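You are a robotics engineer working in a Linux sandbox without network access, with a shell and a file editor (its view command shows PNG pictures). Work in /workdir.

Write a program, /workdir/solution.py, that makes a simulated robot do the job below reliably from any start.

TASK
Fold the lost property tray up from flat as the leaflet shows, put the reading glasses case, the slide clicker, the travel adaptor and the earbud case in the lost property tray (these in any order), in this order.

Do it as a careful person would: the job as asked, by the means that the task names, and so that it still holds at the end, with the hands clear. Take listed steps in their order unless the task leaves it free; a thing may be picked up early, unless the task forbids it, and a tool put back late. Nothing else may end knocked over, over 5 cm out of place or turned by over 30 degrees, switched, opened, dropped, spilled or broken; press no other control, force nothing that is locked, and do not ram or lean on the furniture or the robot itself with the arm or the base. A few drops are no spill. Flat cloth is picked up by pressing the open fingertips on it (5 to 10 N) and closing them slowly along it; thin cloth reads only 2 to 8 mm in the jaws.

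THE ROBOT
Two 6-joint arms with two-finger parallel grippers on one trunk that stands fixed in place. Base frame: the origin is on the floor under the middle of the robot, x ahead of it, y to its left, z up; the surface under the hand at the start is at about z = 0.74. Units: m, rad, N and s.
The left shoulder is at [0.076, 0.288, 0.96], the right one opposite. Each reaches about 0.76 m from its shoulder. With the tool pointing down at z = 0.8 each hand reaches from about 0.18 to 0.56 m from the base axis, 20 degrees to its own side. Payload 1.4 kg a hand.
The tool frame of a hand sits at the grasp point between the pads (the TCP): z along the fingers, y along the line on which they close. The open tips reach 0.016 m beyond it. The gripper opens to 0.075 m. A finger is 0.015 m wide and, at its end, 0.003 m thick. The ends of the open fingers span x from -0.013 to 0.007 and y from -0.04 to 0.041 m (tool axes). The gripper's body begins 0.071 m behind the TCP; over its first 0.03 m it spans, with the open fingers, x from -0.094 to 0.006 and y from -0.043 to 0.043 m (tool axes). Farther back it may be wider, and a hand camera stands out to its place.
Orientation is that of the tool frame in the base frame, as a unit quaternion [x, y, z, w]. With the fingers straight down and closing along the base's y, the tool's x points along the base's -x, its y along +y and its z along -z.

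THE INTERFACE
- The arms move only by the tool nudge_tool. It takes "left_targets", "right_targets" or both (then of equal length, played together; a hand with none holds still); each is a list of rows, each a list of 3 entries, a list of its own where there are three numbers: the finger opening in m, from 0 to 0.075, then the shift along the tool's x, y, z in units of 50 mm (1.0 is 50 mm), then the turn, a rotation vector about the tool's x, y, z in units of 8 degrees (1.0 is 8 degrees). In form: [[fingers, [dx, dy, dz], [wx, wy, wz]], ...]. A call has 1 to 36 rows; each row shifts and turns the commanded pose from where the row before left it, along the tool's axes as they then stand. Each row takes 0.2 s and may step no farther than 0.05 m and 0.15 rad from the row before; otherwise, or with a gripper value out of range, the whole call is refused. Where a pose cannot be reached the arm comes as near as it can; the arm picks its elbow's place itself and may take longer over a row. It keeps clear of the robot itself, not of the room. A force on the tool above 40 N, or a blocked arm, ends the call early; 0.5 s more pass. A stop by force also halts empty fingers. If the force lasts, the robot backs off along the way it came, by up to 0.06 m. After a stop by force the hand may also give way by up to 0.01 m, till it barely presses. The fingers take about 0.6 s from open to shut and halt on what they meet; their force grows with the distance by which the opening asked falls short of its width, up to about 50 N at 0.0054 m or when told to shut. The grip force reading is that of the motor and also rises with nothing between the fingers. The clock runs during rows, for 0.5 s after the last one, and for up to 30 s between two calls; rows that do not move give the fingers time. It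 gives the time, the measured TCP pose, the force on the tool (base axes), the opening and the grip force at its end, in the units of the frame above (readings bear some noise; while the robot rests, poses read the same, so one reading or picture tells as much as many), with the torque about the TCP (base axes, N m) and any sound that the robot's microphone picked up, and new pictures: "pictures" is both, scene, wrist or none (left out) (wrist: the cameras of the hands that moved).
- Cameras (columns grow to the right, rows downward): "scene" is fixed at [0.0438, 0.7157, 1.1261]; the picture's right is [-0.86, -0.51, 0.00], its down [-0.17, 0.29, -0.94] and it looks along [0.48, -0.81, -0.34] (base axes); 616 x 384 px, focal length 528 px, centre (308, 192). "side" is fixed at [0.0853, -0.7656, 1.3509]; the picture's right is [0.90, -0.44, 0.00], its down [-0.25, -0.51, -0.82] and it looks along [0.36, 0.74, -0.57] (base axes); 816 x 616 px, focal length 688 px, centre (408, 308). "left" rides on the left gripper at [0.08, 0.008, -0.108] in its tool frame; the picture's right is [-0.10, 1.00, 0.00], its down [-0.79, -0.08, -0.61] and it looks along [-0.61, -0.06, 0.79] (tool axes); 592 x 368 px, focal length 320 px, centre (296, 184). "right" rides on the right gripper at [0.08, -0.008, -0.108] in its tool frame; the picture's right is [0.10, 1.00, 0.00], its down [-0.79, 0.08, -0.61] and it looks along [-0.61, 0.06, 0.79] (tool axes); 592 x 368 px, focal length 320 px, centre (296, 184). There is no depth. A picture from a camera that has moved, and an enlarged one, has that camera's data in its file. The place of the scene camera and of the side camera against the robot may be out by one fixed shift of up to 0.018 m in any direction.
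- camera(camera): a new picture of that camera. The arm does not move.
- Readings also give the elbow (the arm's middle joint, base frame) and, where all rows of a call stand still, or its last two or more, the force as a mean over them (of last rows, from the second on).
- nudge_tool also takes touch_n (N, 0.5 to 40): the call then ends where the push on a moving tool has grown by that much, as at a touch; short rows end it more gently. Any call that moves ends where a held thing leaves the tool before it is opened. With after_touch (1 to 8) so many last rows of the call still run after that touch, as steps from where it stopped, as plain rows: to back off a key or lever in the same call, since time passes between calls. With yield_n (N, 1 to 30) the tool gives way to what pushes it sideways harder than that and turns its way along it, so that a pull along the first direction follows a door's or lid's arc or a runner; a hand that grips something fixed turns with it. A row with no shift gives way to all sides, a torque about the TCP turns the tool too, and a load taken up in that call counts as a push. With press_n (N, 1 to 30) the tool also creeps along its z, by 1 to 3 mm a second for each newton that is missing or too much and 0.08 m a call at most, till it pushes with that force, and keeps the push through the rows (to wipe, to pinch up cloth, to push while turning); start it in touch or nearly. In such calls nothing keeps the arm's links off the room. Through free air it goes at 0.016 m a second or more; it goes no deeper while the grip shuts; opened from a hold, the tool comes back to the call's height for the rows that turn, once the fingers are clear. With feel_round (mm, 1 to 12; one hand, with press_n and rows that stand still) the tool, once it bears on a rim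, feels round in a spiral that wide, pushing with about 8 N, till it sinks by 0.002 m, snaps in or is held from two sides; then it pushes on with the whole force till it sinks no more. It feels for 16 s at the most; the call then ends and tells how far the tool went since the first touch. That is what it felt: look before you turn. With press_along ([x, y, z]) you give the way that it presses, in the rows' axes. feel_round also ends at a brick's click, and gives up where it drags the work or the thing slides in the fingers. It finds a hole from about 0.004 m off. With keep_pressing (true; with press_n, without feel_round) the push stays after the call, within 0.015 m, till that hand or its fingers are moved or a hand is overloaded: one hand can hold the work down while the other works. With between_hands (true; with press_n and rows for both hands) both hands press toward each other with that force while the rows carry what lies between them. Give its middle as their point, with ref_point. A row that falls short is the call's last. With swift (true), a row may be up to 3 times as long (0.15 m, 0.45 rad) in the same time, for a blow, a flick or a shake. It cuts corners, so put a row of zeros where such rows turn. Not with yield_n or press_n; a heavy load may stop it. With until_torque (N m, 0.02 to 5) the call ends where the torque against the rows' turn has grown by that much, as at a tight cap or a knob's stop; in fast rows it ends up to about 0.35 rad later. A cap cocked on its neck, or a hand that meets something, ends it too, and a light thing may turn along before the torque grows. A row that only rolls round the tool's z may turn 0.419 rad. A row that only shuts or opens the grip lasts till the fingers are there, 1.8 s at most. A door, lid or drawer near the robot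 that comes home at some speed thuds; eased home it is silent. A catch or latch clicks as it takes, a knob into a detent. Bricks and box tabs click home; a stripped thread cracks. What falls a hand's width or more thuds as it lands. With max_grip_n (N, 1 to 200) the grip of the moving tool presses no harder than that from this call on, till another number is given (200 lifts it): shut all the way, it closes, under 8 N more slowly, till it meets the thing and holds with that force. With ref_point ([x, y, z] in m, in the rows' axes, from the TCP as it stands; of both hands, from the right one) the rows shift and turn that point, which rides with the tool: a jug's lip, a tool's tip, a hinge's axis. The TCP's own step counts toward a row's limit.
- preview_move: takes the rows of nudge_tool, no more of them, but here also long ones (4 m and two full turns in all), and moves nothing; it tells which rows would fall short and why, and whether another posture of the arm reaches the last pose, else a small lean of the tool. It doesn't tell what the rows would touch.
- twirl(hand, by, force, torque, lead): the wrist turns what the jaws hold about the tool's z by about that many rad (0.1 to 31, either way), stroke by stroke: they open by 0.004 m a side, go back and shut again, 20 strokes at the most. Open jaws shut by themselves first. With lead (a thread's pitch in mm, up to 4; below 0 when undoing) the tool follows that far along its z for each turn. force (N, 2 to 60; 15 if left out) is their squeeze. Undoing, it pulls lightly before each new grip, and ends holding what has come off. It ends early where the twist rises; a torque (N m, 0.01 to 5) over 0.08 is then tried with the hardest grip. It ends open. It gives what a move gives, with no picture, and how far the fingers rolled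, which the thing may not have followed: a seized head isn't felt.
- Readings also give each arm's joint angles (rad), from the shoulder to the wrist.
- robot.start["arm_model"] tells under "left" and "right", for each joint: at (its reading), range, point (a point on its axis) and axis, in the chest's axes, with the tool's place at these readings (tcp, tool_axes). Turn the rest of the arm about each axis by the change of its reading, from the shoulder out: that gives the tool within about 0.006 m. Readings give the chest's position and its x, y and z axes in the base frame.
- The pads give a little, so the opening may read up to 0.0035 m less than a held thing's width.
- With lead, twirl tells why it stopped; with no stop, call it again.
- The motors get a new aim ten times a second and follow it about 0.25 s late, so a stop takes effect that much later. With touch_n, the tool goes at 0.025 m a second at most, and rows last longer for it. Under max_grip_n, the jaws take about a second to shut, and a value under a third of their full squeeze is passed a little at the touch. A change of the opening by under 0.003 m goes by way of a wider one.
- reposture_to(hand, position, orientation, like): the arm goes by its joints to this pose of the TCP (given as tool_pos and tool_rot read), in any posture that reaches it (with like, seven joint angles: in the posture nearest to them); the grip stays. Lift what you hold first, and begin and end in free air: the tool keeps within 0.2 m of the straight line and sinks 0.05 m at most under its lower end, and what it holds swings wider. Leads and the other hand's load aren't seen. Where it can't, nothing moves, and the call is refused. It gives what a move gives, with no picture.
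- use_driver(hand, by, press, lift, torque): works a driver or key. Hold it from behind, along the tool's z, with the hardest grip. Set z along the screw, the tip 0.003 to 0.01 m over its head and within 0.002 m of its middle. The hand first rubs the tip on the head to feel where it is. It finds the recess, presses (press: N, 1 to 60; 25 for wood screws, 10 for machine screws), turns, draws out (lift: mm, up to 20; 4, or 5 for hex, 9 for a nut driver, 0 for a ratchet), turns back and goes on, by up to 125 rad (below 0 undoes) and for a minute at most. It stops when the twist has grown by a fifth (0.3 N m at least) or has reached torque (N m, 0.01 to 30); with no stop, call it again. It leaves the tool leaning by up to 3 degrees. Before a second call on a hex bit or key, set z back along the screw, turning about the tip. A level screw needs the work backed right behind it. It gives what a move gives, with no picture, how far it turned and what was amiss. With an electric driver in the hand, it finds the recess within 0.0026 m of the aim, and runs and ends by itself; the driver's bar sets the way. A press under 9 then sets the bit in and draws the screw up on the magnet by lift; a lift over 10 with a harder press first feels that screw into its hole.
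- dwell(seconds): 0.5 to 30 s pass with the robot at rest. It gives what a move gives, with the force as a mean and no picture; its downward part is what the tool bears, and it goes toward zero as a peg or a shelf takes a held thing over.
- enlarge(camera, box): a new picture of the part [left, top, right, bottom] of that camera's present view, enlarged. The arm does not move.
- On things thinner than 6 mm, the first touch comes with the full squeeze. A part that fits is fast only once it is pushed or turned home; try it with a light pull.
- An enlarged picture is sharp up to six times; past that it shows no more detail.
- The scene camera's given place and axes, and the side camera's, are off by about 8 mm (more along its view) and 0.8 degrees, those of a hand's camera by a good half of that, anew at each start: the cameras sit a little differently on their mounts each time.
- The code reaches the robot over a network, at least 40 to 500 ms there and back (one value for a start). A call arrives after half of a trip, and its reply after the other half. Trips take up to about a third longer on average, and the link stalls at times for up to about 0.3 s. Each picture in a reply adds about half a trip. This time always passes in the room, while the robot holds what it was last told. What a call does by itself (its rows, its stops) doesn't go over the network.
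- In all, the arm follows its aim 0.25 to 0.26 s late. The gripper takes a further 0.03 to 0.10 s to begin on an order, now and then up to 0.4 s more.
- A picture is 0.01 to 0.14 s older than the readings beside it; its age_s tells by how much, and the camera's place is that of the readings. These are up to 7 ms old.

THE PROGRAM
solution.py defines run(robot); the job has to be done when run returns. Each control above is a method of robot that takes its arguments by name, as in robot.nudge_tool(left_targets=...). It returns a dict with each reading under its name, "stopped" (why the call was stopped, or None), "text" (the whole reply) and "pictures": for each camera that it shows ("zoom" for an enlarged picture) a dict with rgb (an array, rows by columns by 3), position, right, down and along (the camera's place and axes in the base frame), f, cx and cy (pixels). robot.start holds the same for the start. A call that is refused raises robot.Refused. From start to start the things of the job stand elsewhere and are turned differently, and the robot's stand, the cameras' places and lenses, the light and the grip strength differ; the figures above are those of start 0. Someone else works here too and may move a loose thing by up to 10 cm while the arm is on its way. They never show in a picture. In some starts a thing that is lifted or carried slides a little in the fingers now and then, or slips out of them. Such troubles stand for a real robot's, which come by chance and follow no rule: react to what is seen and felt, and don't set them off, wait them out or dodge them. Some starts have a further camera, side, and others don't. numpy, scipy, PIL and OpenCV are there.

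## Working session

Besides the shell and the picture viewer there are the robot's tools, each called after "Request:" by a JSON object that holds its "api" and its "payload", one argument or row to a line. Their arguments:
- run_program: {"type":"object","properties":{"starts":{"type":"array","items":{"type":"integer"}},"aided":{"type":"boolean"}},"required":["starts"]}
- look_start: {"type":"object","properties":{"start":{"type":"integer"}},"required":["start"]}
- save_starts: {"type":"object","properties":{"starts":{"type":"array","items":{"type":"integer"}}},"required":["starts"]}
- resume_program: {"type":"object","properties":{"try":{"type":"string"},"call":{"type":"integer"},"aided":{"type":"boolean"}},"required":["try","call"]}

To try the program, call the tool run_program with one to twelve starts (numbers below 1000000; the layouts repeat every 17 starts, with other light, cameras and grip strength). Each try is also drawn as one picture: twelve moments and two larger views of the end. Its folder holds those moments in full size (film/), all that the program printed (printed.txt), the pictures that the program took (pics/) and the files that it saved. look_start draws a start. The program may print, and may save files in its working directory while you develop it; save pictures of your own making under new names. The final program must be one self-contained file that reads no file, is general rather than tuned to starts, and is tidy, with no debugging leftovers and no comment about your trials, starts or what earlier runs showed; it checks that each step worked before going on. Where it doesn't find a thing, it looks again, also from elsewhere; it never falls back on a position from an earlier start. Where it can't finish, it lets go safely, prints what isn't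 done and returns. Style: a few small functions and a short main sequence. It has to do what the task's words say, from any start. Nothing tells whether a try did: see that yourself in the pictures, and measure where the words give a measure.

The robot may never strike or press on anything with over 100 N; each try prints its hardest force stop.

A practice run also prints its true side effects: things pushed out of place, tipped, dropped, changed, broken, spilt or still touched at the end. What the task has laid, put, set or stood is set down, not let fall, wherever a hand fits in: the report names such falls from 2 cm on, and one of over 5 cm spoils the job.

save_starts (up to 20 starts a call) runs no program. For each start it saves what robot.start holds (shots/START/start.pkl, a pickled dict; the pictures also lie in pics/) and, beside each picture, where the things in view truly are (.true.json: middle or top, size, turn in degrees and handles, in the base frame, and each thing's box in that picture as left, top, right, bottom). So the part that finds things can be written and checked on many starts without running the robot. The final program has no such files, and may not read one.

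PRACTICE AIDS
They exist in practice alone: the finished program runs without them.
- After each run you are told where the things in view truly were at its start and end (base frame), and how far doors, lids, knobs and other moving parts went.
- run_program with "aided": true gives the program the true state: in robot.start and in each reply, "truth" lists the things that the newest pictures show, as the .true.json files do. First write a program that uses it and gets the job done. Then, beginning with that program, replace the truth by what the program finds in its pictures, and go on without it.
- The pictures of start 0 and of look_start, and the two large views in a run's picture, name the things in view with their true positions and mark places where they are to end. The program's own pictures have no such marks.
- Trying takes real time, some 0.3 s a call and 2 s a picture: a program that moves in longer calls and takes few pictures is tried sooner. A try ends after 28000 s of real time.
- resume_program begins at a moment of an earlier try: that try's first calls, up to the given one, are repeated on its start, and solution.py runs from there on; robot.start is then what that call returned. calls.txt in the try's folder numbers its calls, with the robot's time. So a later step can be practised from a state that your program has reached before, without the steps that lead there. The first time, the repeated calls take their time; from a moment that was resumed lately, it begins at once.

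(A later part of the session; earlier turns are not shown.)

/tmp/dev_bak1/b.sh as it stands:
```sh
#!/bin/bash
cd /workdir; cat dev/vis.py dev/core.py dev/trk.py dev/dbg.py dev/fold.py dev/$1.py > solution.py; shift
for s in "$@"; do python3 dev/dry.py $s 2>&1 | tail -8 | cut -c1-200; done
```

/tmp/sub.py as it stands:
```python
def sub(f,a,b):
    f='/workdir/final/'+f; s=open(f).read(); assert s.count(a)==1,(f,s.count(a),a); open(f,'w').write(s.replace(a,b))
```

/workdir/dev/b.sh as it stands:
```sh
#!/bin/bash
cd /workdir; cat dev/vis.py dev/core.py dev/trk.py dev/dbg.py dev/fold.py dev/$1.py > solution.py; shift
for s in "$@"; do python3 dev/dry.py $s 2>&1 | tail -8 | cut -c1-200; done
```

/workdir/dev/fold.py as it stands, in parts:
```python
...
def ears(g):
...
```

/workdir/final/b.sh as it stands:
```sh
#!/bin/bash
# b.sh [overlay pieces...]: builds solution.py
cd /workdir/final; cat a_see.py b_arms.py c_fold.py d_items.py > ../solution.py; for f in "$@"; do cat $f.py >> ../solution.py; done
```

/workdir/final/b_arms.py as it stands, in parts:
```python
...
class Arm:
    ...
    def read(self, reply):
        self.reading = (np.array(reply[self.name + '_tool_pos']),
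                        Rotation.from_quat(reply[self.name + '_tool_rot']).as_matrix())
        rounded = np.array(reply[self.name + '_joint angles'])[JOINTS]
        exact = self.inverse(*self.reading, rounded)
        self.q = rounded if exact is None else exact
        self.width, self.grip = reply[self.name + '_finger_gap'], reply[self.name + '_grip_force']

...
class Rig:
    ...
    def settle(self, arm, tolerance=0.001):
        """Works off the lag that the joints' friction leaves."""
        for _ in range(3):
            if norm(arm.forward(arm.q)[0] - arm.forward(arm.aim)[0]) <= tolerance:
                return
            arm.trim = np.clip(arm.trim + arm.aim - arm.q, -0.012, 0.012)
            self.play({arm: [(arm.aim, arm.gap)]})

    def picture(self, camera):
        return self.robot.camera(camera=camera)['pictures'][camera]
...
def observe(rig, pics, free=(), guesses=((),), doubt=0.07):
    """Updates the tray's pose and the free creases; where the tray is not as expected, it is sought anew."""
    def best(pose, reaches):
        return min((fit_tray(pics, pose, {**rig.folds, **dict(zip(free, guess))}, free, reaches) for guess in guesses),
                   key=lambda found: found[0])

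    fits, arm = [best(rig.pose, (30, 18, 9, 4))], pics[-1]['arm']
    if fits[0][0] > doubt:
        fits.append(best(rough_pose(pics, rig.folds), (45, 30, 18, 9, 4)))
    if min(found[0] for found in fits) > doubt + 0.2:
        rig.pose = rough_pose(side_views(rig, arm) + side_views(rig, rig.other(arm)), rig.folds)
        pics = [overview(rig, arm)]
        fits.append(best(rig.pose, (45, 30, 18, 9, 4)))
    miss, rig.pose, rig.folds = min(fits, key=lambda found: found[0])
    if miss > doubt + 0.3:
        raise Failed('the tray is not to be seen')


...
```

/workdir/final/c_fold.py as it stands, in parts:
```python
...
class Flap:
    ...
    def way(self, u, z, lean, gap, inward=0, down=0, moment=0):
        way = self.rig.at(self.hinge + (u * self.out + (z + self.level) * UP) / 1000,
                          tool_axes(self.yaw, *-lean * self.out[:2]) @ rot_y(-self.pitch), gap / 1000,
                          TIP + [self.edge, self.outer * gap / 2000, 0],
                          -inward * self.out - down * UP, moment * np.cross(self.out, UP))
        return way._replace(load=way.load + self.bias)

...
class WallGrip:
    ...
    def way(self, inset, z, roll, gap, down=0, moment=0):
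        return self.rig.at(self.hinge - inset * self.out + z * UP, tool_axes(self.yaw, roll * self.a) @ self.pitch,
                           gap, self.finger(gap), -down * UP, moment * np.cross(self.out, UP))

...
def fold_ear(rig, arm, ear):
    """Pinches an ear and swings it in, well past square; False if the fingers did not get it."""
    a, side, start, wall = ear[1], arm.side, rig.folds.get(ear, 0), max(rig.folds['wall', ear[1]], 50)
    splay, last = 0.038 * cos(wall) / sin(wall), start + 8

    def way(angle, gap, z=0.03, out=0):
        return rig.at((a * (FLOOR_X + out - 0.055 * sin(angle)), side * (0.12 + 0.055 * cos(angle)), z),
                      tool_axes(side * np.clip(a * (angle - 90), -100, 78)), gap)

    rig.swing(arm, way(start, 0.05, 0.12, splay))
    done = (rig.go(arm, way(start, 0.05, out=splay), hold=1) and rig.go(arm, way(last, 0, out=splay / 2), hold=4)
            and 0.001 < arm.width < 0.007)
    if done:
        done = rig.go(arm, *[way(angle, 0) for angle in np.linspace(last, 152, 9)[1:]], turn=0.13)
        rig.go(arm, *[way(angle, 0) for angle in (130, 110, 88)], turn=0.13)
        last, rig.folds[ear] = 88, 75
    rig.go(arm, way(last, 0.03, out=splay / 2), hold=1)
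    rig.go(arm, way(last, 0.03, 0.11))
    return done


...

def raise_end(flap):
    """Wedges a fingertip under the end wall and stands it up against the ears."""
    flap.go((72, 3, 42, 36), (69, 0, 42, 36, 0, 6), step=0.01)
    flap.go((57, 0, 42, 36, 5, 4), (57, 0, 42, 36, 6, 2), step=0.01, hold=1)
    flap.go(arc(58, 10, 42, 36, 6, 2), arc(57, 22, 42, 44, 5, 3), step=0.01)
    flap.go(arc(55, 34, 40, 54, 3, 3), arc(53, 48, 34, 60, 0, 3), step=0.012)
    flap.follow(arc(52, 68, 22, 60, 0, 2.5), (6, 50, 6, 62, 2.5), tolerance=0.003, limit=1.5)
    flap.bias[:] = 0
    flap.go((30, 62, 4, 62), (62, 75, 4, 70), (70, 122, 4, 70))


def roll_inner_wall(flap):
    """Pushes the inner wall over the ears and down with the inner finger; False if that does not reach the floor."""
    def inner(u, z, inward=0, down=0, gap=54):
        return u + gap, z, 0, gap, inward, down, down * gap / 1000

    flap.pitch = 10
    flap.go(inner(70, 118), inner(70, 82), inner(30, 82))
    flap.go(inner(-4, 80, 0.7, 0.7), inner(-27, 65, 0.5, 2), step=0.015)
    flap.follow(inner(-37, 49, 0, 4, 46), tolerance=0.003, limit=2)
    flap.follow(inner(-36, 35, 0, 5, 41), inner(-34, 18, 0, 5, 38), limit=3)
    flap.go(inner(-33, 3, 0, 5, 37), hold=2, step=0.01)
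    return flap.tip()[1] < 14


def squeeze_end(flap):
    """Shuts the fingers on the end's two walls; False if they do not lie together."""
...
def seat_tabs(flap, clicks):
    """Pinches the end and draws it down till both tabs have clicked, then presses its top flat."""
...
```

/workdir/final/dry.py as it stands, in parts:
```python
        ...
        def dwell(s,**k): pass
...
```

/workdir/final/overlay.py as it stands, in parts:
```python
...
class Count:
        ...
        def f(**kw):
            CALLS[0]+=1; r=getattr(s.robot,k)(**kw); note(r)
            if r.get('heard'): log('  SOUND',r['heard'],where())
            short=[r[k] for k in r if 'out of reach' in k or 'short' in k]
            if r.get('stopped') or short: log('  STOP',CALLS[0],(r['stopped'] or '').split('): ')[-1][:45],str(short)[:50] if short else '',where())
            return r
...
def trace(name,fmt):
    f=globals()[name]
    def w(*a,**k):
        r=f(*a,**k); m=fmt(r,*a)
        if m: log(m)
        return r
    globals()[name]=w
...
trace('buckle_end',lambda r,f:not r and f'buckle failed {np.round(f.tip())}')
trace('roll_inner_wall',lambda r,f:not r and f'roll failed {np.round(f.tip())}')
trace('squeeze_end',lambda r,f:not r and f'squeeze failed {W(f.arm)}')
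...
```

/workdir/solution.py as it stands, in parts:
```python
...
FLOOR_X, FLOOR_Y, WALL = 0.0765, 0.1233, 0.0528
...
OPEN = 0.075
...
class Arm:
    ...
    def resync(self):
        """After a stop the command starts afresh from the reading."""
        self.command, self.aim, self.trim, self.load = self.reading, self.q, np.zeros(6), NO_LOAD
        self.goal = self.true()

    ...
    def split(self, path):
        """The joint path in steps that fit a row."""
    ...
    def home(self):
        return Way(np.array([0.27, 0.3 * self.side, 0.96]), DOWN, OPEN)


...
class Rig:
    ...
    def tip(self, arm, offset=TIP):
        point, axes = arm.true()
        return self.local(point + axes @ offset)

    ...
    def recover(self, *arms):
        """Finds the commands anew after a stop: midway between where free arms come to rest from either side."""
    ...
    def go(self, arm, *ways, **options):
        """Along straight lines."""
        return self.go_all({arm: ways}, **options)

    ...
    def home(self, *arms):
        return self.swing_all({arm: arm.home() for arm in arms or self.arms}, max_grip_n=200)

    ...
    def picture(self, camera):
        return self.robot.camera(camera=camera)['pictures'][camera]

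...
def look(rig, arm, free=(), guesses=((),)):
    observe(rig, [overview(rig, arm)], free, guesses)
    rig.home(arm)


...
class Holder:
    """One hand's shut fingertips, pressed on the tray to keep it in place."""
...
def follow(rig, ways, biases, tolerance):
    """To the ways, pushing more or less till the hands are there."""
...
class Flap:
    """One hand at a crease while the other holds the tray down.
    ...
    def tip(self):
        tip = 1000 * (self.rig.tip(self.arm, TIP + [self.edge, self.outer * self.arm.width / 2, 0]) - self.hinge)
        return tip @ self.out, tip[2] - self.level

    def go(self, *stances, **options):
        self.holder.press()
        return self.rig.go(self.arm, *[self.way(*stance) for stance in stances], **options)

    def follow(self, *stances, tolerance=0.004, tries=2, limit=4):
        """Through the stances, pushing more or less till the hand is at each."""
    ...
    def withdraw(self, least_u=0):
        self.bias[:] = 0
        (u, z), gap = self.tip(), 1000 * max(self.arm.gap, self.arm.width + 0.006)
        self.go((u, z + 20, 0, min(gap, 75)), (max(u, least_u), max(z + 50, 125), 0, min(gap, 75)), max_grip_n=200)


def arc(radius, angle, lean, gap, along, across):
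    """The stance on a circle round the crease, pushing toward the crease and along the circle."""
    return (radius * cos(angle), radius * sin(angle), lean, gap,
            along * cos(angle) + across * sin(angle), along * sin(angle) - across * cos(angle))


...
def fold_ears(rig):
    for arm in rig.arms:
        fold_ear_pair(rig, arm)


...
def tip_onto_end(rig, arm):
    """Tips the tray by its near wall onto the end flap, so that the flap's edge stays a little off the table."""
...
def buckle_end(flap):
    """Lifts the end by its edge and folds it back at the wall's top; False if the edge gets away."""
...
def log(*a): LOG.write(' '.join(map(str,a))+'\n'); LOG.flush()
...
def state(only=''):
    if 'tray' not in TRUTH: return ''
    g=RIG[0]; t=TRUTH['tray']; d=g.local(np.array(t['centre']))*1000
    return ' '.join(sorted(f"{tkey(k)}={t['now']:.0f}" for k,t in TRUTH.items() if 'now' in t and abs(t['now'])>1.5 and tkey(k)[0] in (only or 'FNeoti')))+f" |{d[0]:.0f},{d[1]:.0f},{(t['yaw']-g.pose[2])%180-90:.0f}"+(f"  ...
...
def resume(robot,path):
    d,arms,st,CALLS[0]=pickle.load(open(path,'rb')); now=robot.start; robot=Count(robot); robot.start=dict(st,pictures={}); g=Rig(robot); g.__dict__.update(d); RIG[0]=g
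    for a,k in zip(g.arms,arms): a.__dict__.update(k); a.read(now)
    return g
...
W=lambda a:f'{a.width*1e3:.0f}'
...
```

```bash
cd /workdir/final; sed -n '1293p;1296p' ../solution.py; cat > x_end.py <<'E'

def snap(flap,tag,cams=('scene',)):
    for c in cams: flap.rig.picture(c)
    r=flap.rig.reply; h=flap.holder.arm
    log(tag,np.round(flap.tip(),0),W(flap.arm),flap.bias[:3].round(1),np.round(r[flap.arm.name+'_wrist_force']),'H',(flap.rig.tip(h)*1e3).round(),np.round(r[h.name+'_wrist_force']),' '.join(k for k in state().split() if not k.split('=')[0].endswith('L')),r['stopped'] or '')
def stand(flap):
    flap.go(arc(55, 34, 40, 54, 3, 3), arc(52, 48, 34, 60, 0, 3), step=0.012); snap(flap,'48')
    flap.follow(arc(50, 68, 22, 60, 0, 2.5), tolerance=0.003, limit=1.5); snap(flap,'68')
    flap.bias[:] = 0
    for push in (2.5,4,5.5,7):
        flap.go((3,46,8,62,push),hold=2,step=0.01); snap(flap,f'push{push}')
    flap.go((3,46,8,62,2.5),hold=2,step=0.01); snap(flap,'ease')
    flap.go((30, 62, 4, 62), (62, 75, 4, 70), (70, 122, 4, 70)); snap(flap,'raised')
def roll(flap,off=0):
    def inner(u, z, inward=0, down=0, gap=54):
        return u + gap + off, z, 0, gap, inward, down, down * gap / 1000
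    flap.pitch = 10
    flap.go(inner(70, 118), inner(70, 82), inner(30, 82))
    flap.go(inner(-4, 80, 0.7, 0.7), inner(-27, 65, 0.5, 2), step=0.015); snap(flap,'a')
    flap.follow(inner(-37, 49, 0, 4, 46), tolerance=0.003, limit=2); snap(flap,'b')
    flap.follow(inner(-36, 35, 0, 5, 41), limit=3); snap(flap,'c')
    if flap.tip()[1] > 48 or off: return False
    flap.follow(inner(-34, 18, 0, 5, 38), limit=3)
    flap.go(inner(-33, 3, 0, 5, 37), hold=2, step=0.01); snap(flap,'end')
    return flap.tip()[1] < 14
def run(robot):
    g=resume(robot,'/workdir/runs/112_start90/fold_ears.pkl'); g.folds.update({('outer',1):90,('top',1):88,('inner',1):92})
    for a in g.arms: a.resync(); a.unsure=True; a.gap=OPEN
    g.home(); arm,other=g.arms[1],g.arms[0]
    look(g,arm,[('outer',-1)],[(0,),(8,)]); tip_onto_end(g,arm)
    holder=Holder(g,other,(0,0.045),16); flap=Flap(holder,arm,(0,-FLOOR_Y),(0,-1)); snap(flap,'held')
    log('buckle',buckle_end(flap),flap.hinge,flap.level); snap(flap,'buckled')
    flap.go((72, 3, 42, 36), (69, 0, 42, 36, 0, 6), step=0.01); snap(flap,'down')
    flap.go((57, 0, 42, 36, 5, 4), (57, 0, 42, 36, 6, 2), step=0.01, hold=1); snap(flap,'wedge')
    flap.go(arc(58, 10, 42, 36, 6, 2), arc(57, 22, 42, 44, 5, 3), step=0.01); snap(flap,'22')
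    stand(flap)
    g.recover(arm); log('roll',roll(flap,14)); flap.withdraw(); snap(flap,'off')
    g.recover(arm); flap.pitch=0
    flap.go((72,125,4,72),(72,70,10,72),(66,34,32,62),(56,22,40,56)); snap(flap,'again')
    stand(flap)
    g.recover(arm); log('roll',roll(flap))
E
./b.sh overlay x_end
```

```text
    flap.go((57, 0, 42, 36, 5, 4), (57, 0, 42, 36, 6, 2), step=0.01, hold=1)
    flap.follow(arc(52, 68, 22, 60, 0, 2.5), (6, 50, 6, 62, 2.5), tolerance=0.003, limit=1.5)
```

Request:
{"api": "resume_program", "payload": {
  "try": "112_start90",
  "call": 398,
  "aided": true
}}

```text
start 90: the program ran to its end; ended at 834 s after 95 calls; force stops 0; side effects: lost tray is still touched; lost tray right inner is still touched; picture: runs/115_start90/film.png
truly, at the start (base frame, m): lost property tray middle [0.52, -0.026, 0.741], turned -111.0 degrees; reading glasses case middle [0.489, 0.335, 0.756], turned -113.0 degrees; lost property tray inside top [0.524, -0.028, 0.743], turned -111.0 degrees; slide clicker middle [0.529, -0.332, 0.75], turned 32.0 degrees; travel adaptor middle [0.383, -0.288, 0.759], turned -9.0 degrees; earbud case middle [0.363, 0.217, 0.752], turned -16.0 degrees; lost property tray front wall middle [0.423, 0.01, 0.741], turned to 0.0 degrees (shut 90.0, open 0.0); lost property tray right front ear middle [0.37, -0.135, 0.741], turned to 0.0 degrees (shut 90.0, open 0.0); lost property tray left front ear middle [0.479, 0.154, 0.741], turned to 0.0 degrees (shut 90.0, open 0.0); lost property tray right outer wall middle [0.467, -0.167, 0.741], turned to 0.0 degrees (shut 90.0, open 0.0); lost property tray right wall top middle [0.457, -0.195, 0.741], turned to 0.0 degrees (shut 90.0, open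 0.0); lost property tray right inner wall middle [0.447, -0.222, 0.741], turned to 0.0 degrees (shut 90.0, open 0.0); lost property tray left outer wall middle [0.573, 0.114, 0.741], turned to 0.0 degrees (shut 90.0, open 0.0); lost property tray left wall top middle [0.583, 0.142, 0.741], turned to 0.0 degrees (shut 90.0, open 0.0); lost property tray left inner wall middle [0.593, 0.17, 0.741], turned to 0.0 degrees (shut 90.0, open 0.0); lost property tray back wall middle [0.617, -0.062, 0.741], turned to 0.0 degrees (shut 90.0, open 0.0)
truly, at the end (base frame, m): lost property tray middle [0.408, -0.029, 0.741], turned -90.0 degrees; reading glasses case middle [0.489, 0.335, 0.756], turned -113.0 degrees; lost property tray inside top [0.412, -0.029, 0.743], turned -90.0 degrees; slide clicker middle [0.392, -0.42, 0.75], turned 68.0 degrees; travel adaptor middle [0.492, -0.375, 0.759], turned -102.0 degrees; earbud case middle [0.364, 0.414, 0.752], turned 24.0 degrees; lost property tray right inner wall middle [0.407, -0.133, 0.77], turned to 53.4 degrees (shut 90.0, open 0.0); lost property tray right outer wall middle [0.407, -0.152, 0.768], turned to 90.2 degrees (shut 90.0, open 0.0); lost property tray right front ear middle [0.365, -0.148, 0.767], turned to 89.8 degrees (shut 90.0, open 0.0); lost property tray right wall top middle [0.407, -0.148, 0.794], turned to 98.6 degrees (shut 90.0, open 0.0); lost property tray right back ear middle [0.449, -0.149, 0.767], turned to 89.8 degrees (shut 90.0, open 0.0); lost property tray left inner wall middle [0.408, 0.088, 0.769], turned to 90.1 degrees (shut 90.0, open 0.0); lost property tray left outer wall middle [0.408, 0.095, 0.768], turned to 89.5 degrees (shut 90.0, open 0.0); lost property tray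 left wall top middle [0.408, 0.092, 0.795], turned to 89.1 degrees (shut 90.0, open 0.0); lost property tray front wall middle [0.331, -0.028, 0.768], turned to 90.4 degrees (shut 90.0, open 0.0); lost property tray back wall middle [0.484, -0.029, 0.768], turned to 90.4 degrees (shut 90.0, open 0.0)
truly, parts that move: lost property tray front wall turns from 90 (shut) to 0 (open) degrees: 0 at the start, 0 to 90.4 on the way, 90.4 at the end; lost property tray right front ear turns from 90 (shut) to 0 (open) degrees: 0 at the start, 0 to 109 on the way, 89.8 at the end; lost property tray left front ear turns from 90 (shut) to 0 (open) degrees: 0 at the start, 0 to 89.6 on the way, 89.6 at the end; lost property tray right outer wall turns from 90 (shut) to 0 (open) degrees: 0 at the start, 0 to 91.1 on the way, 90.2 at the end; lost property tray right wall top turns from 90 (shut) to 0 (open) degrees: 0 at the start, -0.1 to 106.4 on the way, 98.6 at the end; lost property tray right inner wall turns from 90 (shut) to 0 (open) degrees: 0 at the start, 0 to 53.4 on the way, 53.4 at the end; lost property tray left outer wall turns from 90 (shut) to 0 (open) degrees: 0 at the start, 0 to 89.5 on the way, 89.5 at the end; lost property tray left wall top turns from 90 (shut) to 0 (open) degrees: 0 at the start, 0 to 89.6 on the way, 89.1 at the end
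```

```bash
cd /workdir/runs/115_start90; cut -c1-330 log.txt
```

```text
held [-36.  95.] 30 [0. 0. 0.] [-1. -0. -0.] H [-2. 45. 11.] [-4.  1. 18.] F=86 N=89 eFR=76 eNR=77 oR=7 |-5,2,1 
buckle True [ 0.    -0.117  0.   ] 2.1018010100068985
buckled [94. 21.] 36 [0. 0. 0.] [-1.  1.  2.] H [-1. 46. 11.] [ 0.  1. 18.] F=86 N=89 eFR=76 eNR=77 oR=7 tR=54 |-5,3,1 
down [74.  1.] 36 [0. 0. 0.] [ 2. -2.  6.] H [-1. 46. 11.] [ 0. -0. 17.] F=86 N=89 eFR=76 eNR=77 oR=7 tR=54 |-5,3,1 
wedge [50. -1.] 36 [0. 0. 0.] [ 0. -3. -0.] H [-1. 46. 11.] [ 0.  0. 18.] F=86 N=89 eFR=76 eNR=77 oR=12 tR=54 |-5,3,1 
22 [45. 14.] 45 [0. 0. 0.] [ 11.  -5. -10.] H [-1. 46. 11.] [-1.  1. 19.] F=86 N=89 eFR=77 eNR=80 oR=29 tR=54 |-5,3,1 
48 [47. 24.] 61 [0. 0. 0.] [ 5. -4. -8.] H [-1. 47. 14.] [-1.  1. 20.] F=86 N=89 eFR=77 eNR=79 oR=30 tR=53 |-5,4,1 tilt 2 
68 [19. 43.] 61 [-0.  -0.4  1.5] [ 0. -2. -4.] H [-1. 47. 11.] [ 0.  0. 17.] F=86 N=89 eFR=87 eNR=87 oR=73 tR=53 |-5,4,1 
push2.5 [ 3. 47.] 63 [0. 0. 0.] [-3. -4.  1.] H [-1. 47. 11.] [ 0.  1. 18.] F=86 N=89 eFR=90 eNR=90 oR=90 tR=53 |-5,4,1 
push4 [ 4. 47.] 63 [0. 0. 0.] [-3. -5. -0.] H [-1. 47. 11.] [ 0.  1. 18.] F=86 N=89 eFR=90 eNR=90 oR=90 tR=53 |-5,4,1 
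push5.5 [ 4. 47.] 63 [0. 0. 0.] [ 1. -6.  1.] H [-1. 47. 11.] [ 1.  0. 18.] F=86 N=89 eFR=90 eNR=90 oR=90 tR=53 |-5,4,1 
push7 [ 5. 48.] 63 [0. 0. 0.] [ 1. -8.  1.] H [-1. 47. 11.] [-0.  1. 18.] F=86 N=89 eFR=90 eNR=90 oR=90 tR=53 |-5,4,1 
ease [ 3. 47.] 62 [0. 0. 0.] [-0. -2.  1.] H [-1. 47. 11.] [ 1.  1. 18.] F=86 N=89 eFR=90 eNR=90 oR=90 tR=53 |-5,4,1 
raised [ 70. 118.] 70 [0. 0. 0.] [-6. -2. -3.] H [-1. 47. 11.] [ 0.  1. 17.] F=85 N=85 eFR=90 eNR=90 oR=50 tR=53 |-5,4,1 
a [41. 64.] 53 [0. 0. 0.] [-8. -5.  2.] H [-1. 47. 11.] [ 0.  1. 17.] F=85 N=85 eFR=87 eNR=87 iR=4 oR=72 tR=87 |-5,4,1 
b [20. 54.] 46 [ 1.1  0.2 -2. ] [-4. -2.  9.] H [-1. 47. 11.] [ 1.  1. 17.] F=85 N=85 eFR=101 eNR=101 iR=8 oR=84 tR=93 |-5,4,1 
c [ 9. 49.] 41 [ 3.  -1.2 -3. ] [ 1.  2. 14.] H [-1. 47. 11.] [-1.  0. 17.] F=85 N=85 eFR=109 eNR=109 iR=11 oR=91 tR=94 |-5,4,1 
roll False
off [  9. 121.] 47 [0. 0. 0.] [ 4.  0. -3.] H [-1. 47. 11.] [-0.  1. 18.] F=90 N=90 eFR=109 eNR=88 oR=91 tR=55 |-5,4,1 
again [54. 27.] 56 [0. 0. 0.] [1. 0. 4.] H [-1. 47. 11.] [-0.  0. 17.] F=90 N=90 eFR=87 eNR=87 iR=2 oR=38 tR=65 |-5,4,1 
48 [25. 40.] 60 [0. 0. 0.] [-3. -1. -4.] H [-1. 47. 11.] [ 1.  0. 18.] F=90 N=90 eFR=89 eNR=89 oR=64 tR=54 |-5,4,1 
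68 [15. 45.] 60 [ 0.3 -1.5  1.5] [-3.  0. -2.] H [-1. 47. 11.] [-1.  0. 18.] F=90 N=90 eFR=89 eNR=89 oR=77 tR=54 |-5,4,1 
push2.5 [ 3. 49.] 62 [0. 0. 0.] [-4. -4.  1.] H [-1. 47. 11.] [ 0.  1. 18.] F=90 N=90 eFR=90 eNR=90 oR=90 tR=54 |-5,4,1 
push4 [ 4. 49.] 63 [0. 0. 0.] [ 0. -5.  2.] H [-1. 47. 11.] [ 0.  1. 18.] F=90 N=90 eFR=90 eNR=90 oR=90 tR=54 |-5,4,1 
push5.5 [ 4. 48.] 62 [0. 0. 0.] [ 2. -6.  2.] H [-1. 47. 11.] [-0.  0. 19.] F=90 N=90 eFR=90 eNR=90 oR=90 tR=54 |-5,4,1 
push7 [ 6. 48.] 63 [0. 0. 0.] [ 2. -7.  1.] H [-1. 47. 11.] [-0.  1. 17.] F=90 N=90 eFR=90 eNR=90 oR=90 tR=54 |-5,4,1 
ease [ 3. 48.] 62 [0. 0. 0.] [ 1. -2.  1.] H [-1. 47. 11.] [ 0.  0. 18.] F=90 N=90 eFR=90 eNR=90 oR=90 tR=54 |-5,4,1 
raised [ 70. 117.] 70 [0. 0. 0.] [-0. -0. -2.] H [-1. 47. 11.] [ 0.  2. 19.] F=90 N=90 eFR=90 eNR=90 oR=51 tR=54 |-5,4,1 
a [28. 64.] 54 [0. 0. 0.] [-0. -1.  2.] H [-1. 47. 11.] [-0.  1. 18.] F=90 N=90 eFR=89 eNR=89 iR=4 oR=81 tR=84 |-5,4,1 
b [19. 54.] 46 [ 0.4  2.  -2. ] [ 3. -4.  9.] H [-1. 47. 11.] [ 0.  1. 17.] F=90 N=90 eFR=89 eNR=89 iR=15 oR=81 tR=92 |-5,4,1 
c [ 4. 29.] 41 [-0.4  0.7  3. ] [2. 1. 1.] H [-1. 47. 11.] [-1.  1. 19.] F=90 N=90 eFR=90 eNR=90 iR=31 oR=90 tR=98 |-5,4,1 
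end [5. 3.] 37 [-0.2  1.   1.2] [ 2. -0.  5.] H [-1. 48. 11.] [ 1.  2. 18.] F=90 N=90 eFR=90 eNR=90 iR=53 oR=90 tR=99 |-5,4,1 
roll True
```

```bash
cd /workdir/final; python3 - <<'E'
exec(open('/tmp/sub.py').read())
sub('c_fold.py','''def raise_end(flap):
    """Wedges a fingertip under the end wall and stands it up against the ears."""
    flap.go((72, 3, 42, 36), (69, 0, 42, 36, 0, 6), step=0.01)
    flap.go((57, 0, 42, 36, 5, 4), (57, 0, 42, 36, 6, 2), step=0.01, hold=1)
    flap.go(arc(58, 10, 42, 36, 6, 2), arc(57, 22, 42, 44, 5, 3), step=0.01)
    flap.go(arc(55, 34, 40, 54, 3, 3), arc(53, 48, 34, 60, 0, 3), step=0.012)
    flap.follow(arc(52, 68, 22, 60, 0, 2.5), (6, 50, 6, 62, 2.5), tolerance=0.003, limit=1.5)
    flap.bias[:] = 0
    flap.go((30, 62, 4, 62), (62, 75, 4, 70), (70, 122, 4, 70))
''','''def wedge_end(flap):
    """Slides a fingertip under the end wall and starts it upward."""
    flap.go((72, 3, 42, 36), (69, 0, 42, 36, 0, 6), step=0.01)
    flap.go((57, 0, 42, 36, 5, 4), (57, 0, 42, 36, 6, 2), step=0.01, hold=1)
    flap.go(arc(58, 10, 42, 36, 6, 2), arc(57, 22, 42, 44, 5, 3), step=0.01)


def regain_end(flap):
    """Gets the outer fingertip under an end wall that has sprung back."""
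    flap.pitch = 0
    flap.rig.recover(flap.arm)
    flap.go((72, 125, 4, 72), (72, 70, 10, 72), (66, 34, 32, 62), (56, 22, 40, 56))


def stand_end(flap):
    """Pushes the end wall upright against the ears; where it stops shows where the crease now lies."""
    flap.go(arc(55, 34, 40, 54, 3, 3), arc(52, 48, 34, 60, 0, 3), step=0.012)
    flap.follow(arc(50, 68, 22, 60, 0, 2.5), tolerance=0.003, limit=1.5)
    flap.bias[:] = 0
    flap.go((3, 46, 8, 62, 2.5), step=0.01)
    for push in (5, 5.5, 6, 6.5):
        upright = flap.go((3, 46, 8, 62, push), hold=8, step=0.01) and flap.tip()[0] < 13
        shift = np.clip(flap.tip()[0] - 4.3, -12, 3) * upright
        flap.hinge += flap.out * shift / 1000
        if upright and abs(shift) < 1.5:
            break
    flap.go((3, 46, 8, 62, 2.5), (30, 62, 4, 62), (62, 75, 4, 70), (70, 122, 4, 70))
''')
sub('c_fold.py','''    flap.follow(inner(-36, 35, 0, 5, 41), inner(-34, 18, 0, 5, 38), limit=3)
''','''    flap.follow(inner(-36, 35, 0, 5, 41), limit=3)
    if flap.tip()[1] > 52:
        return False
    flap.follow(inner(-34, 18, 0, 5, 38), limit=3)
''')
sub('c_fold.py','''    for _ in range(3):
        flap.rig.recover(flap.arm)
        locked = roll_inner_wall(flap) and squeeze_end(flap) and seat_tabs(flap, clicks)
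        flap.withdraw()
        if locked:
            return
''','''    for _ in range(6):
        flap.rig.recover(flap.arm)
        rolled = roll_inner_wall(flap)
        locked = rolled and squeeze_end(flap) and seat_tabs(flap, clicks)
        flap.withdraw()
        if locked:
            return
        if not rolled:
            regain_end(flap)
            stand_end(flap)
''')
sub('c_fold.py','''            raise_end(flap)
''','''            wedge_end(flap)
            stand_end(flap)
''')
sub('c_fold.py','''        done = rig.go(arm, *[way(angle, 0) for angle in np.linspace(last, 152, 9)[1:]], turn=0.13)
''','''        done = rig.go(arm, *[way(angle, 0) for angle in np.linspace(last, 152, 9)[1:]], turn=0.13)
        rig.robot.dwell(seconds=6)
''')
sub('b_arms.py','''    miss, rig.pose, rig.folds = min(fits, key=lambda found: found[0])
''','''    miss, rig.pose, rig.folds = min(fits, key=lambda found: found[0] * (1 if found is fits[0] else 1.4))
''')
s=open('overlay.py').read()
s=s.replace("trace('roll_inner_wall'","trace('stand_end',lambda r,f:f'stand hinge {f.hinge[1]*1e3:.0f}')\ntrace('wedge_end',lambda r,f:f'wedge hinge {f.hinge[1]*1e3:.0f} {np.round(f.tip())}')\ntrace('roll_inner_wall'")
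open('overlay.py','w').write(s)
E
./b.sh overlay; python3 -m pyflakes ../solution.py | head; python3 dry.py 012345 12 2>&1 | tail -5
```

```text
12 499 (0.039, 'fold_ear<fold_ear_pair<fold_ea') tra(-59,10,0)>0.49,-0.39 rea(38,20,0) sli(-103,10,0) ear(-34,10,0) tra(-10,10,0)
python3.13: No module named pyflakes
```

Request:
{"api": "run_program", "payload": {
  "starts": [100,101,102,103,104,105,106,107,108,109,110,111],
  "aided": false
}}

```text
start 100: the program ran to its end; ended at 960 s after 477 calls; force stops 2, the hardest at 40 N; side effects: none; picture: runs/116_start100/film.png
truly, at the start (base frame, m): lost property tray middle [0.449, -0.062, 0.741], turned 113.0 degrees; reading glasses case middle [0.62, 0.308, 0.756], turned 116.0 degrees; lost property tray inside top [0.446, -0.063, 0.743], turned 113.0 degrees; slide clicker middle [0.517, -0.468, 0.75], turned 116.0 degrees; travel adaptor middle [0.438, -0.363, 0.759], turned -74.0 degrees; earbud case middle [0.473, 0.302, 0.752], turned 50.0 degrees; lost property tray left back ear middle [0.417, -0.244, 0.741], turned to 0.0 degrees (shut 90.0, open 0.0); lost property tray right inner wall middle [0.366, 0.131, 0.741], turned to 0.0 degrees (shut 90.0, open 0.0); lost property tray right wall top middle [0.378, 0.104, 0.741], turned to 0.0 degrees (shut 90.0, open 0.0); lost property tray right back ear middle [0.295, 0.04, 0.741], turned to 0.0 degrees (shut 90.0, open 0.0); lost property tray right outer wall middle [0.39, 0.076, 0.741], turned to 0.0 degrees (shut 90.0, open 0.0); lost property tray back wall middle [0.355, -0.103, 0.741], turned to 0.0 degrees (shut 90.0, open 0.0); lost property tray left outer wall middle [0.509, -0.199, 0.741], turned to 0.0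 degrees (shut 90.0, open 0.0); lost property tray left wall top middle [0.521, -0.227, 0.741], turned to 0.0 degrees (shut 90.0, open 0.0); lost property tray left inner wall middle [0.532, -0.254, 0.741], turned to 0.0 degrees (shut 90.0, open 0.0); lost property tray right front ear middle [0.482, 0.121, 0.741], turned to 0.0 degrees (shut 90.0, open 0.0)
truly, at the end (base frame, m): lost property tray middle [0.419, -0.044, 0.741], turned 89.0 degrees; reading glasses case middle [0.384, -0.009, 0.759], turned -1.0 degrees; lost property tray inside top [0.415, -0.044, 0.743], turned 89.0 degrees; slide clicker middle [0.457, -0.091, 0.753], turned 178.0 degrees; travel adaptor middle [0.399, -0.115, 0.762], turned -1.0 degrees; earbud case middle [0.452, 0.019, 0.755], turned -92.0 degrees; lost property tray left wall top middle [0.416, -0.164, 0.794], turned to 92.5 degrees (shut 90.0, open 0.0); lost property tray left back ear middle [0.374, -0.163, 0.767], turned to 89.6 degrees (shut 90.0, open 0.0); lost property tray left outer wall middle [0.416, -0.168, 0.768], turned to 89.5 degrees (shut 90.0, open 0.0); lost property tray left inner wall middle [0.416, -0.161, 0.768], turned to 86.7 degrees (shut 90.0, open 0.0); lost property tray left front ear middle [0.46, -0.165, 0.77], turned to 89.6 degrees (shut 90.0, open 0.0); lost property tray right back ear middle [0.379, 0.077, 0.767], turned to 89.6 degrees (shut 90.0, open 0.0); lost property tray right wall top middle [0.421, 0.076, 0.795], turned to 89.5 degrees (shut 90.0, open 0.0); lost property tray right outer wall middle [0.421, 0.079, 0.768], turned to 89.4 degrees (shut 90.0, open 0.0); lost property tray back wall middle [0.342, -0.043, 0.768], turned to 89.5 degrees (shut 90.0, open 0.0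); lost property tray right inner wall middle [0.421, 0.072, 0.768], turned to 89.7 degrees (shut 90.0, open 0.0)
truly, parts that move: lost property tray left back ear turns from 90 (shut) to 0 (open) degrees: 0 at the start, -6.1 to 151.3 on the way, 89.6 at the end; lost property tray right inner wall turns from 90 (shut) to 0 (open) degrees: 0 at the start, 0 to 110.3 on the way, 89.7 at the end; lost property tray right wall top turns from 90 (shut) to 0 (open) degrees: 0 at the start, -0.2 to 101.4 on the way, 89.5 at the end; lost property tray right back ear turns from 90 (shut) to 0 (open) degrees: 0 at the start, -6.1 to 151.5 on the way, 89.6 at the end; lost property tray right outer wall turns from 90 (shut) to 0 (open) degrees: 0 at the start, 0 to 90.8 on the way, 89.4 at the end; lost property tray back wall turns from 90 (shut) to 0 (open) degrees: 0 at the start, 0 to 137.6 on the way, 89.5 at the end; lost property tray left outer wall turns from 90 (shut) to 0 (open) degrees: 0 at the start, 0 to 90.5 on the way, 89.5 at the end; lost property tray left wall top turns from 90 (shut) to 0 (open) degrees: 0 at the start, -0.2 to 104.7 on the way, 92.5 at the end
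The tray is folded and the four things are in it.

start 101: the program ran to its end; ended at 980 s after 444 calls; force stops 1, the hardest at 40 N; side effects: none; picture: runs/116_start101/film.png
truly, at the start (base frame, m): lost property tray middle [0.332, 0.038, 0.741], turned -92.0 degrees; reading glasses case middle [0.373, 0.377, 0.756], turned 9.0 degrees; lost property tray inside top [0.336, 0.038, 0.743], turned -92.0 degrees; slide clicker middle [0.569, -0.261, 0.75], turned 104.0 degrees; travel adaptor middle [0.297, -0.318, 0.759], turned 51.0 degrees; earbud case middle [0.242, 0.392, 0.752], turned -98.0 degrees; lost property tray left wall top middle [0.339, 0.218, 0.741], turned to 0.0 degrees (shut 90.0, open 0.0); lost property tray left inner wall middle [0.34, 0.247, 0.741], turned to 0.0 degrees (shut 90.0, open 0.0); lost property tray left outer wall middle [0.338, 0.188, 0.741], turned to 0.0 degrees (shut 90.0, open 0.0); lost property tray left front ear middle [0.236, 0.196, 0.741], turned to 0.0 degrees (shut 90.0, open 0.0); lost property tray right front ear middle [0.224, -0.112, 0.741], turned to 0.0 degrees (shut 90.0, open 0.0); lost property tray left back ear middle [0.44, 0.188, 0.741], turned to 0.0 degrees (shut 90.0, open 0.0); lost property tray right outer wall middle [0.326, -0.112, 0.741], turned to 0.0 degrees (shut 90.0, open 0.0); lost property tray right wall top middle [0.325, -0.142, 0.741], turned to 0.0 degrees (shut 90.0, open 0.0); lost property tray right inner wall middle [0.324, -0.171, 0.741], turned to 0.0 degrees (shut 90.0, open 0.0); lost property tray front wall middle [0.229, 0.042, 0.741], turned to 0.0 degrees (shut 90.0, open 0.0)
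truly, at the end (base frame, m): lost property tray middle [0.408, 0.034, 0.741], turned -93.0 degrees; reading glasses case middle [0.394, 0.412, 0.756], turned -70.0 degrees; lost property tray inside top [0.412, 0.033, 0.743], turned -93.0 degrees; slide clicker middle [0.569, -0.261, 0.75], turned 104.0 degrees; travel adaptor middle [0.297, -0.318, 0.759], turned 51.0 degrees; earbud case middle [0.242, 0.392, 0.752], turned -98.0 degrees; lost property tray left front ear middle [0.372, 0.156, 0.767], turned to 89.6 degrees (shut 90.0, open 0.0); lost property tray left wall top middle [0.414, 0.154, 0.794], turned to 90.9 degrees (shut 90.0, open 0.0); lost property tray left outer wall middle [0.414, 0.157, 0.768], turned to 89.5 degrees (shut 90.0, open 0.0); lost property tray left inner wall middle [0.414, 0.15, 0.768], turned to 88.3 degrees (shut 90.0, open 0.0); lost property tray right inner wall middle [0.4, -0.109, 0.813], turned to 3.9 degrees (shut 90.0, open 0.0); lost property tray right wall top middle [0.399, -0.121, 0.786], turned to 59.1 degrees (shut 90.0, open 0.0); lost property tray left back ear middle [0.457, 0.151, 0.768], turned to 89.6 degrees (shut 90.0, open 0.0); lost property tray right front ear middle [0.358, -0.084, 0.767], turned to 89.5 degrees (shut 90.0, open 0.0); lost property tray right outer wall middle [0.4, -0.106, 0.762], turned to 51.7 degrees (shut 90.0, open 0.0); lost property tray front wall middle [0.331, 0.038, 0.768], turned to 89.2 degrees (shut 90.0, open 0.0)
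truly, parts that move: lost property tray left wall top turns from 90 (shut) to 0 (open) degrees: 0 at the start, -0.2 to 103.9 on the way, 90.9 at the end; lost property tray left inner wall turns from 90 (shut) to 0 (open) degrees: 0 at the start, 0 to 103.9 on the way, 88.3 at the end; lost property tray left outer wall turns from 90 (shut) to 0 (open) degrees: 0 at the start, -0.1 to 90.5 on the way, 89.5 at the end; lost property tray left front ear turns from 90 (shut) to 0 (open) degrees: 0 at the start, -4.5 to 151.3 on the way, 89.6 at the end; lost property tray right front ear turns from 90 (shut) to 0 (open) degrees: 0 at the start, -4.5 to 151.8 on the way, 89.5 at the end; lost property tray left back ear turns from 90 (shut) to 0 (open) degrees: 0 at the start, -22.1 to 150.5 on the way, 89.6 at the end; lost property tray right outer wall turns from 90 (shut) to 0 (open) degrees: 0 at the start, -0.2 to 90.5 on the way, 51.7 at the end; lost property tray right wall top turns from 90 (shut) to 0 (open) degrees: 0 at the start, -0.2 to 111.3 on the way, 59.1 at the end
Stopped: the tabs of an end wall do not click. Not done: fold the end walls up and lock them; put the things in the tray

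start 102: the program ran to its end; ended at 1332 s after 654 calls; force stops 0; side effects: none; picture: runs/116_start102/film.png
truly, at the start (base frame, m): lost property tray middle [0.438, -0.128, 0.741], turned 80.0 degrees; reading glasses case middle [0.513, 0.19, 0.756], turned 59.0 degrees; lost property tray inside top [0.435, -0.127, 0.743], turned 80.0 degrees; slide clicker middle [0.685, -0.329, 0.75], turned -48.0 degrees; travel adaptor middle [0.379, -0.402, 0.759], turned -49.0 degrees; earbud case middle [0.32, 0.279, 0.752], turned -13.0 degrees; lost property tray left back ear middle [0.311, -0.262, 0.741], turned to 0.0 degrees (shut 90.0, open 0.0); lost property tray right back ear middle [0.366, 0.042, 0.741], turned to 0.0 degrees (shut 90.0, open 0.0); lost property tray left outer wall middle [0.412, -0.276, 0.741], turned to 0.0 degrees (shut 90.0, open 0.0); lost property tray left wall top middle [0.406, -0.305, 0.741], turned to 0.0 degrees (shut 90.0, open 0.0); lost property tray back wall middle [0.337, -0.11, 0.741], turned to 0.0 degrees (shut 90.0, open 0.0); lost property tray left inner wall middle [0.401, -0.334, 0.741], turned to 0.0 degrees (shut 90.0, open 0.0); lost property tray right outer wall middle [0.465, 0.019, 0.741], turned to 0.0 degrees (shut 90.0, open 0.0); lost property tray right wall top middle [0.471, 0.049, 0.741], turned to 0.0 degrees (shut 90.0, open 0.0); lost property tray left front ear middle [0.511, -0.298, 0.741], turned to 0.0 degrees (shut 90.0, open 0.0); lost property tray right inner wall middle [0.476, 0.078, 0.741], turned to 0.0 degrees (shut 90.0, open 0.0)
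truly, at the end (base frame, m): lost property tray middle [0.379, -0.034, 0.741], turned 93.0 degrees; reading glasses case middle [0.345, 0.005, 0.759], turned 3.0 degrees; lost property tray inside top [0.375, -0.034, 0.743], turned 93.0 degrees; slide clicker middle [0.42, -0.08, 0.753], turned 2.0 degrees; travel adaptor middle [0.379, -0.402, 0.759], turned -49.0 degrees; earbud case middle [0.378, 0.385, 0.752], turned 19.0 degrees; lost property tray left wall top middle [0.385, -0.154, 0.794], turned to 93.7 degrees (shut 90.0, open 0.0); lost property tray left back ear middle [0.343, -0.156, 0.767], turned to 89.6 degrees (shut 90.0, open 0.0); lost property tray left outer wall middle [0.385, -0.157, 0.768], turned to 89.5 degrees (shut 90.0, open 0.0); lost property tray left inner wall middle [0.385, -0.15, 0.768], turned to 85.5 degrees (shut 90.0, open 0.0); lost property tray left front ear middle [0.429, -0.152, 0.769], turned to 89.6 degrees (shut 90.0, open 0.0); lost property tray right wall top middle [0.372, 0.086, 0.794], turned to 92.0 degrees (shut 90.0, open 0.0); lost property tray right back ear middle [0.33, 0.084, 0.767], turned to 89.6 degrees (shut 90.0, open 0.0); lost property tray right outer wall middle [0.372, 0.089, 0.768], turned to 89.5 degrees (shut 90.0, open 0.0); lost property tray right inner wall middle [0.372, 0.082, 0.768], turned to 87.2 degrees (shut 90.0, open 0.0); lost property tray right front ear middle [0.416, 0.088, 0.769], turned to 89.6 degrees (shut 90.0, open 0.0)
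truly, parts that move: lost property tray left back ear turns from 90 (shut) to 0 (open) degrees: 0 at the start, -4.7 to 151.7 on the way, 89.6 at the end; lost property tray right back ear turns from 90 (shut) to 0 (open) degrees: 0 at the start, -4.7 to 151.9 on the way, 89.6 at the end; lost property tray left outer wall turns from 90 (shut) to 0 (open) degrees: 0 at the start, 0 to 90.5 on the way, 89.5 at the end; lost property tray left wall top turns from 90 (shut) to 0 (open) degrees: 0 at the start, -0.2 to 103.3 on the way, 93.7 at the end; lost property tray back wall turns from 90 (shut) to 0 (open) degrees: 0 at the start, 0 to 136.9 on the way, 89.3 at the end; lost property tray left inner wall turns from 90 (shut) to 0 (open) degrees: 0 at the start, 0 to 109.8 on the way, 85.5 at the end; lost property tray right outer wall turns from 90 (shut) to 0 (open) degrees: 0 at the start, 0 to 90.8 on the way, 89.5 at the end; lost property tray right wall top turns from 90 (shut) to 0 (open) degrees: 0 at the start, -0.2 to 101.1 on the way, 92 at the end
Stopped: the earbud case cannot be put in. Not done: put the things in the tray

start 103: the program ran to its end; ended at 923 s after 496 calls; force stops 3, the hardest at 40 N; side effects: none; picture: runs/116_start103/film.png
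truly, at the start (base frame, m): lost property tray middle [0.389, -0.071, 0.741], turned -71.0 degrees; reading glasses case middle [0.348, 0.264, 0.756], turned 164.0 degrees; lost property tray inside top [0.393, -0.07, 0.743], turned -71.0 degrees; slide clicker middle [0.453, -0.344, 0.75], turned 89.0 degrees; travel adaptor middle [0.39, -0.456, 0.759], turned 119.0 degrees; earbud case middle [0.562, 0.303, 0.752], turned 137.0 degrees; lost property tray left wall top middle [0.331, 0.099, 0.741], turned to 0.0 degrees (shut 90.0, open 0.0); lost property tray left inner wall middle [0.322, 0.127, 0.741], turned to 0.0 degrees (shut 90.0, open 0.0); lost property tray left outer wall middle [0.341, 0.071, 0.741], turned to 0.0 degrees (shut 90.0, open 0.0); lost property tray left front ear middle [0.243, 0.042, 0.741], turned to 0.0 degrees (shut 90.0, open 0.0); lost property tray left back ear middle [0.436, 0.108, 0.741], turned to 0.0 degrees (shut 90.0, open 0.0); lost property tray right front ear middle [0.343, -0.25, 0.741], turned to 0.0 degrees (shut 90.0, open 0.0); lost property tray right outer wall middle [0.438, -0.213, 0.741], turned to 0.0 degrees (shut 90.0, open 0.0); lost property tray front wall middle [0.292, -0.105, 0.741], turned to 0.0 degrees (shut 90.0, open 0.0); lost property tray right wall top middle [0.448, -0.241, 0.741], turned to 0.0 degrees (shut 90.0, open 0.0); lost property tray right inner wall middle [0.457, -0.269, 0.741], turned to 0.0 degrees (shut 90.0, open 0.0)
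truly, at the end (base frame, m): lost property tray middle [0.401, -0.043, 0.741], turned -87.0 degrees; reading glasses case middle [0.365, -0.007, 0.759], turned 4.0 degrees; lost property tray inside top [0.405, -0.043, 0.743], turned -87.0 degrees; slide clicker middle [0.444, -0.088, 0.753], turned -178.0 degrees; travel adaptor middle [0.379, -0.113, 0.762], turned -176.0 degrees; earbud case middle [0.434, 0.011, 0.755], turned 93.0 degrees; lost property tray right front ear middle [0.365, -0.165, 0.767], turned to 89.6 degrees (shut 90.0, open 0.0); lost property tray right wall top middle [0.408, -0.163, 0.795], turned to 88.0 degrees (shut 90.0, open 0.0); lost property tray right outer wall middle [0.408, -0.166, 0.768], turned to 89.4 degrees (shut 90.0, open 0.0); lost property tray right inner wall middle [0.407, -0.159, 0.769], turned to 91.2 degrees (shut 90.0, open 0.0); lost property tray right back ear middle [0.452, -0.161, 0.77], turned to 89.6 degrees (shut 90.0, open 0.0); lost property tray left wall top middle [0.394, 0.077, 0.794], turned to 91.1 degrees (shut 90.0, open 0.0); lost property tray left front ear middle [0.352, 0.075, 0.767], turned to 89.6 degrees (shut 90.0, open 0.0); lost property tray left outer wall middle [0.394, 0.08, 0.768], turned to 89.4 degrees (shut 90.0, open 0.0); lost property tray front wall middle [0.324, -0.047, 0.768], turned to 89.0 degrees (shut 90.0, open 0.0); lost property tray left inner wall middle [0.395, 0.073, 0.768], turned to 88.1 degrees (shut 90.0, open 0.0)
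truly, parts that move: lost property tray left wall top turns from 90 (shut) to 0 (open) degrees: 0 at the start, -0.2 to 107.8 on the way, 91.1 at the end; lost property tray left inner wall turns from 90 (shut) to 0 (open) degrees: 0 at the start, -0.1 to 107 on the way, 88.1 at the end; lost property tray left outer wall turns from 90 (shut) to 0 (open) degrees: 0 at the start, -0.1 to 90.7 on the way, 89.4 at the end; lost property tray left front ear turns from 90 (shut) to 0 (open) degrees: 0 at the start, -3 to 151.6 on the way, 89.6 at the end; lost property tray left back ear turns from 90 (shut) to 0 (open) degrees: 0 at the start, -22.2 to 150.9 on the way, 89.6 at the end; lost property tray right front ear turns from 90 (shut) to 0 (open) degrees: 0 at the start, -3 to 151.5 on the way, 89.6 at the end; lost property tray right outer wall turns from 90 (shut) to 0 (open) degrees: 0 at the start, 0 to 90.5 on the way, 89.4 at the end; lost property tray front wall turns from 90 (shut) to 0 (open) degrees: 0 at the start, 0 to 136.8 on the way, 89 at the end
The tray is folded and the four things are in it.

start 104: the program ran to its end; ended at 968 s after 496 calls; force stops 0; side effects: none; picture: runs/116_start104/film.png
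truly, at the start (base frame, m): lost property tray middle [0.323, 0.027, 0.741], turned -112.0 degrees; reading glasses case middle [0.381, 0.398, 0.756], turned -54.0 degrees; lost property tray inside top [0.327, 0.025, 0.743], turned -112.0 degrees; slide clicker middle [0.534, -0.228, 0.75], turned -57.0 degrees; travel adaptor middle [0.406, -0.377, 0.759], turned 124.0 degrees; earbud case middle [0.244, 0.233, 0.752], turned -131.0 degrees; lost property tray right outer wall middle [0.268, -0.113, 0.741], turned to 0.0 degrees (shut 90.0, open 0.0); lost property tray left outer wall middle [0.379, 0.166, 0.741], turned to 0.0 degrees (shut 90.0, open 0.0); lost property tray left wall top middle [0.39, 0.194, 0.741], turned to 0.0 degrees (shut 90.0, open 0.0); lost property tray left front ear middle [0.286, 0.208, 0.741], turned to 0.0 degrees (shut 90.0, open 0.0); lost property tray right wall top middle [0.257, -0.141, 0.741], turned to 0.0 degrees (shut 90.0, open 0.0); lost property tray left inner wall middle [0.401, 0.221, 0.741], turned to 0.0 degrees (shut 90.0, open 0.0); lost property tray right back ear middle [0.361, -0.155, 0.741], turned to 0.0 degrees (shut 90.0, open 0.0); lost property tray right inner wall middle [0.246, -0.168, 0.741], turned to 0.0 degrees (shut 90.0, open 0.0); lost property tray right front ear middle [0.172, -0.079, 0.741], turned to 0.0 degrees (shut 90.0, open 0.0); lost property tray back wall middle [0.419, -0.012, 0.741], turned to 0.0 degrees (shut 90.0, open 0.0)
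truly, at the end (base frame, m): lost property tray middle [0.397, 0.037, 0.741], turned -94.0 degrees; reading glasses case middle [0.363, 0.074, 0.759], turned 177.0 degrees; lost property tray inside top [0.401, 0.037, 0.743], turned -94.0 degrees; slide clicker middle [0.435, -0.007, 0.753], turned -4.0 degrees; travel adaptor middle [0.367, -0.036, 0.762], turned 176.0 degrees; earbud case middle [0.434, 0.09, 0.755], turned 87.0 degrees; lost property tray left front ear middle [0.363, 0.16, 0.767], turned to 89.6 degrees (shut 90.0, open 0.0); lost property tray left wall top middle [0.405, 0.157, 0.794], turned to 91.2 degrees (shut 90.0, open 0.0); lost property tray left outer wall middle [0.406, 0.16, 0.768], turned to 89.5 degrees (shut 90.0, open 0.0); lost property tray left inner wall middle [0.405, 0.153, 0.768], turned to 88.0 degrees (shut 90.0, open 0.0); lost property tray right wall top middle [0.388, -0.083, 0.794], turned to 93.9 degrees (shut 90.0, open 0.0); lost property tray left back ear middle [0.449, 0.154, 0.769], turned to 89.6 degrees (shut 90.0, open 0.0); lost property tray right front ear middle [0.346, -0.08, 0.767], turned to 89.6 degrees (shut 90.0, open 0.0); lost property tray right outer wall middle [0.388, -0.086, 0.768], turned to 89.5 degrees (shut 90.0, open 0.0); lost property tray right inner wall middle [0.388, -0.079, 0.768], turned to 85.4 degrees (shut 90.0, open 0.0); lost property tray front wall middle [0.32, 0.042, 0.768], turned to 89.1 degrees (shut 90.0, open 0.0)
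truly, parts that move: lost property tray right outer wall turns from 90 (shut) to 0 (open) degrees: 0 at the start, -0.2 to 90.5 on the way, 89.5 at the end; lost property tray left outer wall turns from 90 (shut) to 0 (open) degrees: 0 at the start, 0 to 90.6 on the way, 89.5 at the end; lost property tray left wall top turns from 90 (shut) to 0 (open) degrees: 0 at the start, -0.2 to 108.2 on the way, 91.2 at the end; lost property tray left front ear turns from 90 (shut) to 0 (open) degrees: 0 at the start, -1.1 to 151.9 on the way, 89.6 at the end; lost property tray right wall top turns from 90 (shut) to 0 (open) degrees: 0 at the start, -0.2 to 102.6 on the way, 93.9 at the end; lost property tray left inner wall turns from 90 (shut) to 0 (open) degrees: 0 at the start, 0 to 110.8 on the way, 88 at the end; lost property tray right back ear turns from 90 (shut) to 0 (open) degrees: 0 at the start, -22.7 to 151.3 on the way, 89.6 at the end; lost property tray right inner wall turns from 90 (shut) to 0 (open) degrees: 0 at the start, 0 to 99.4 on the way, 85.4 at the end
The tray is folded and the four things are in it.

start 105: the program ran to its end; ended at 1034 s after 498 calls; force stops 2, the hardest at 40 N; side effects: none; picture: runs/116_start105/film.png
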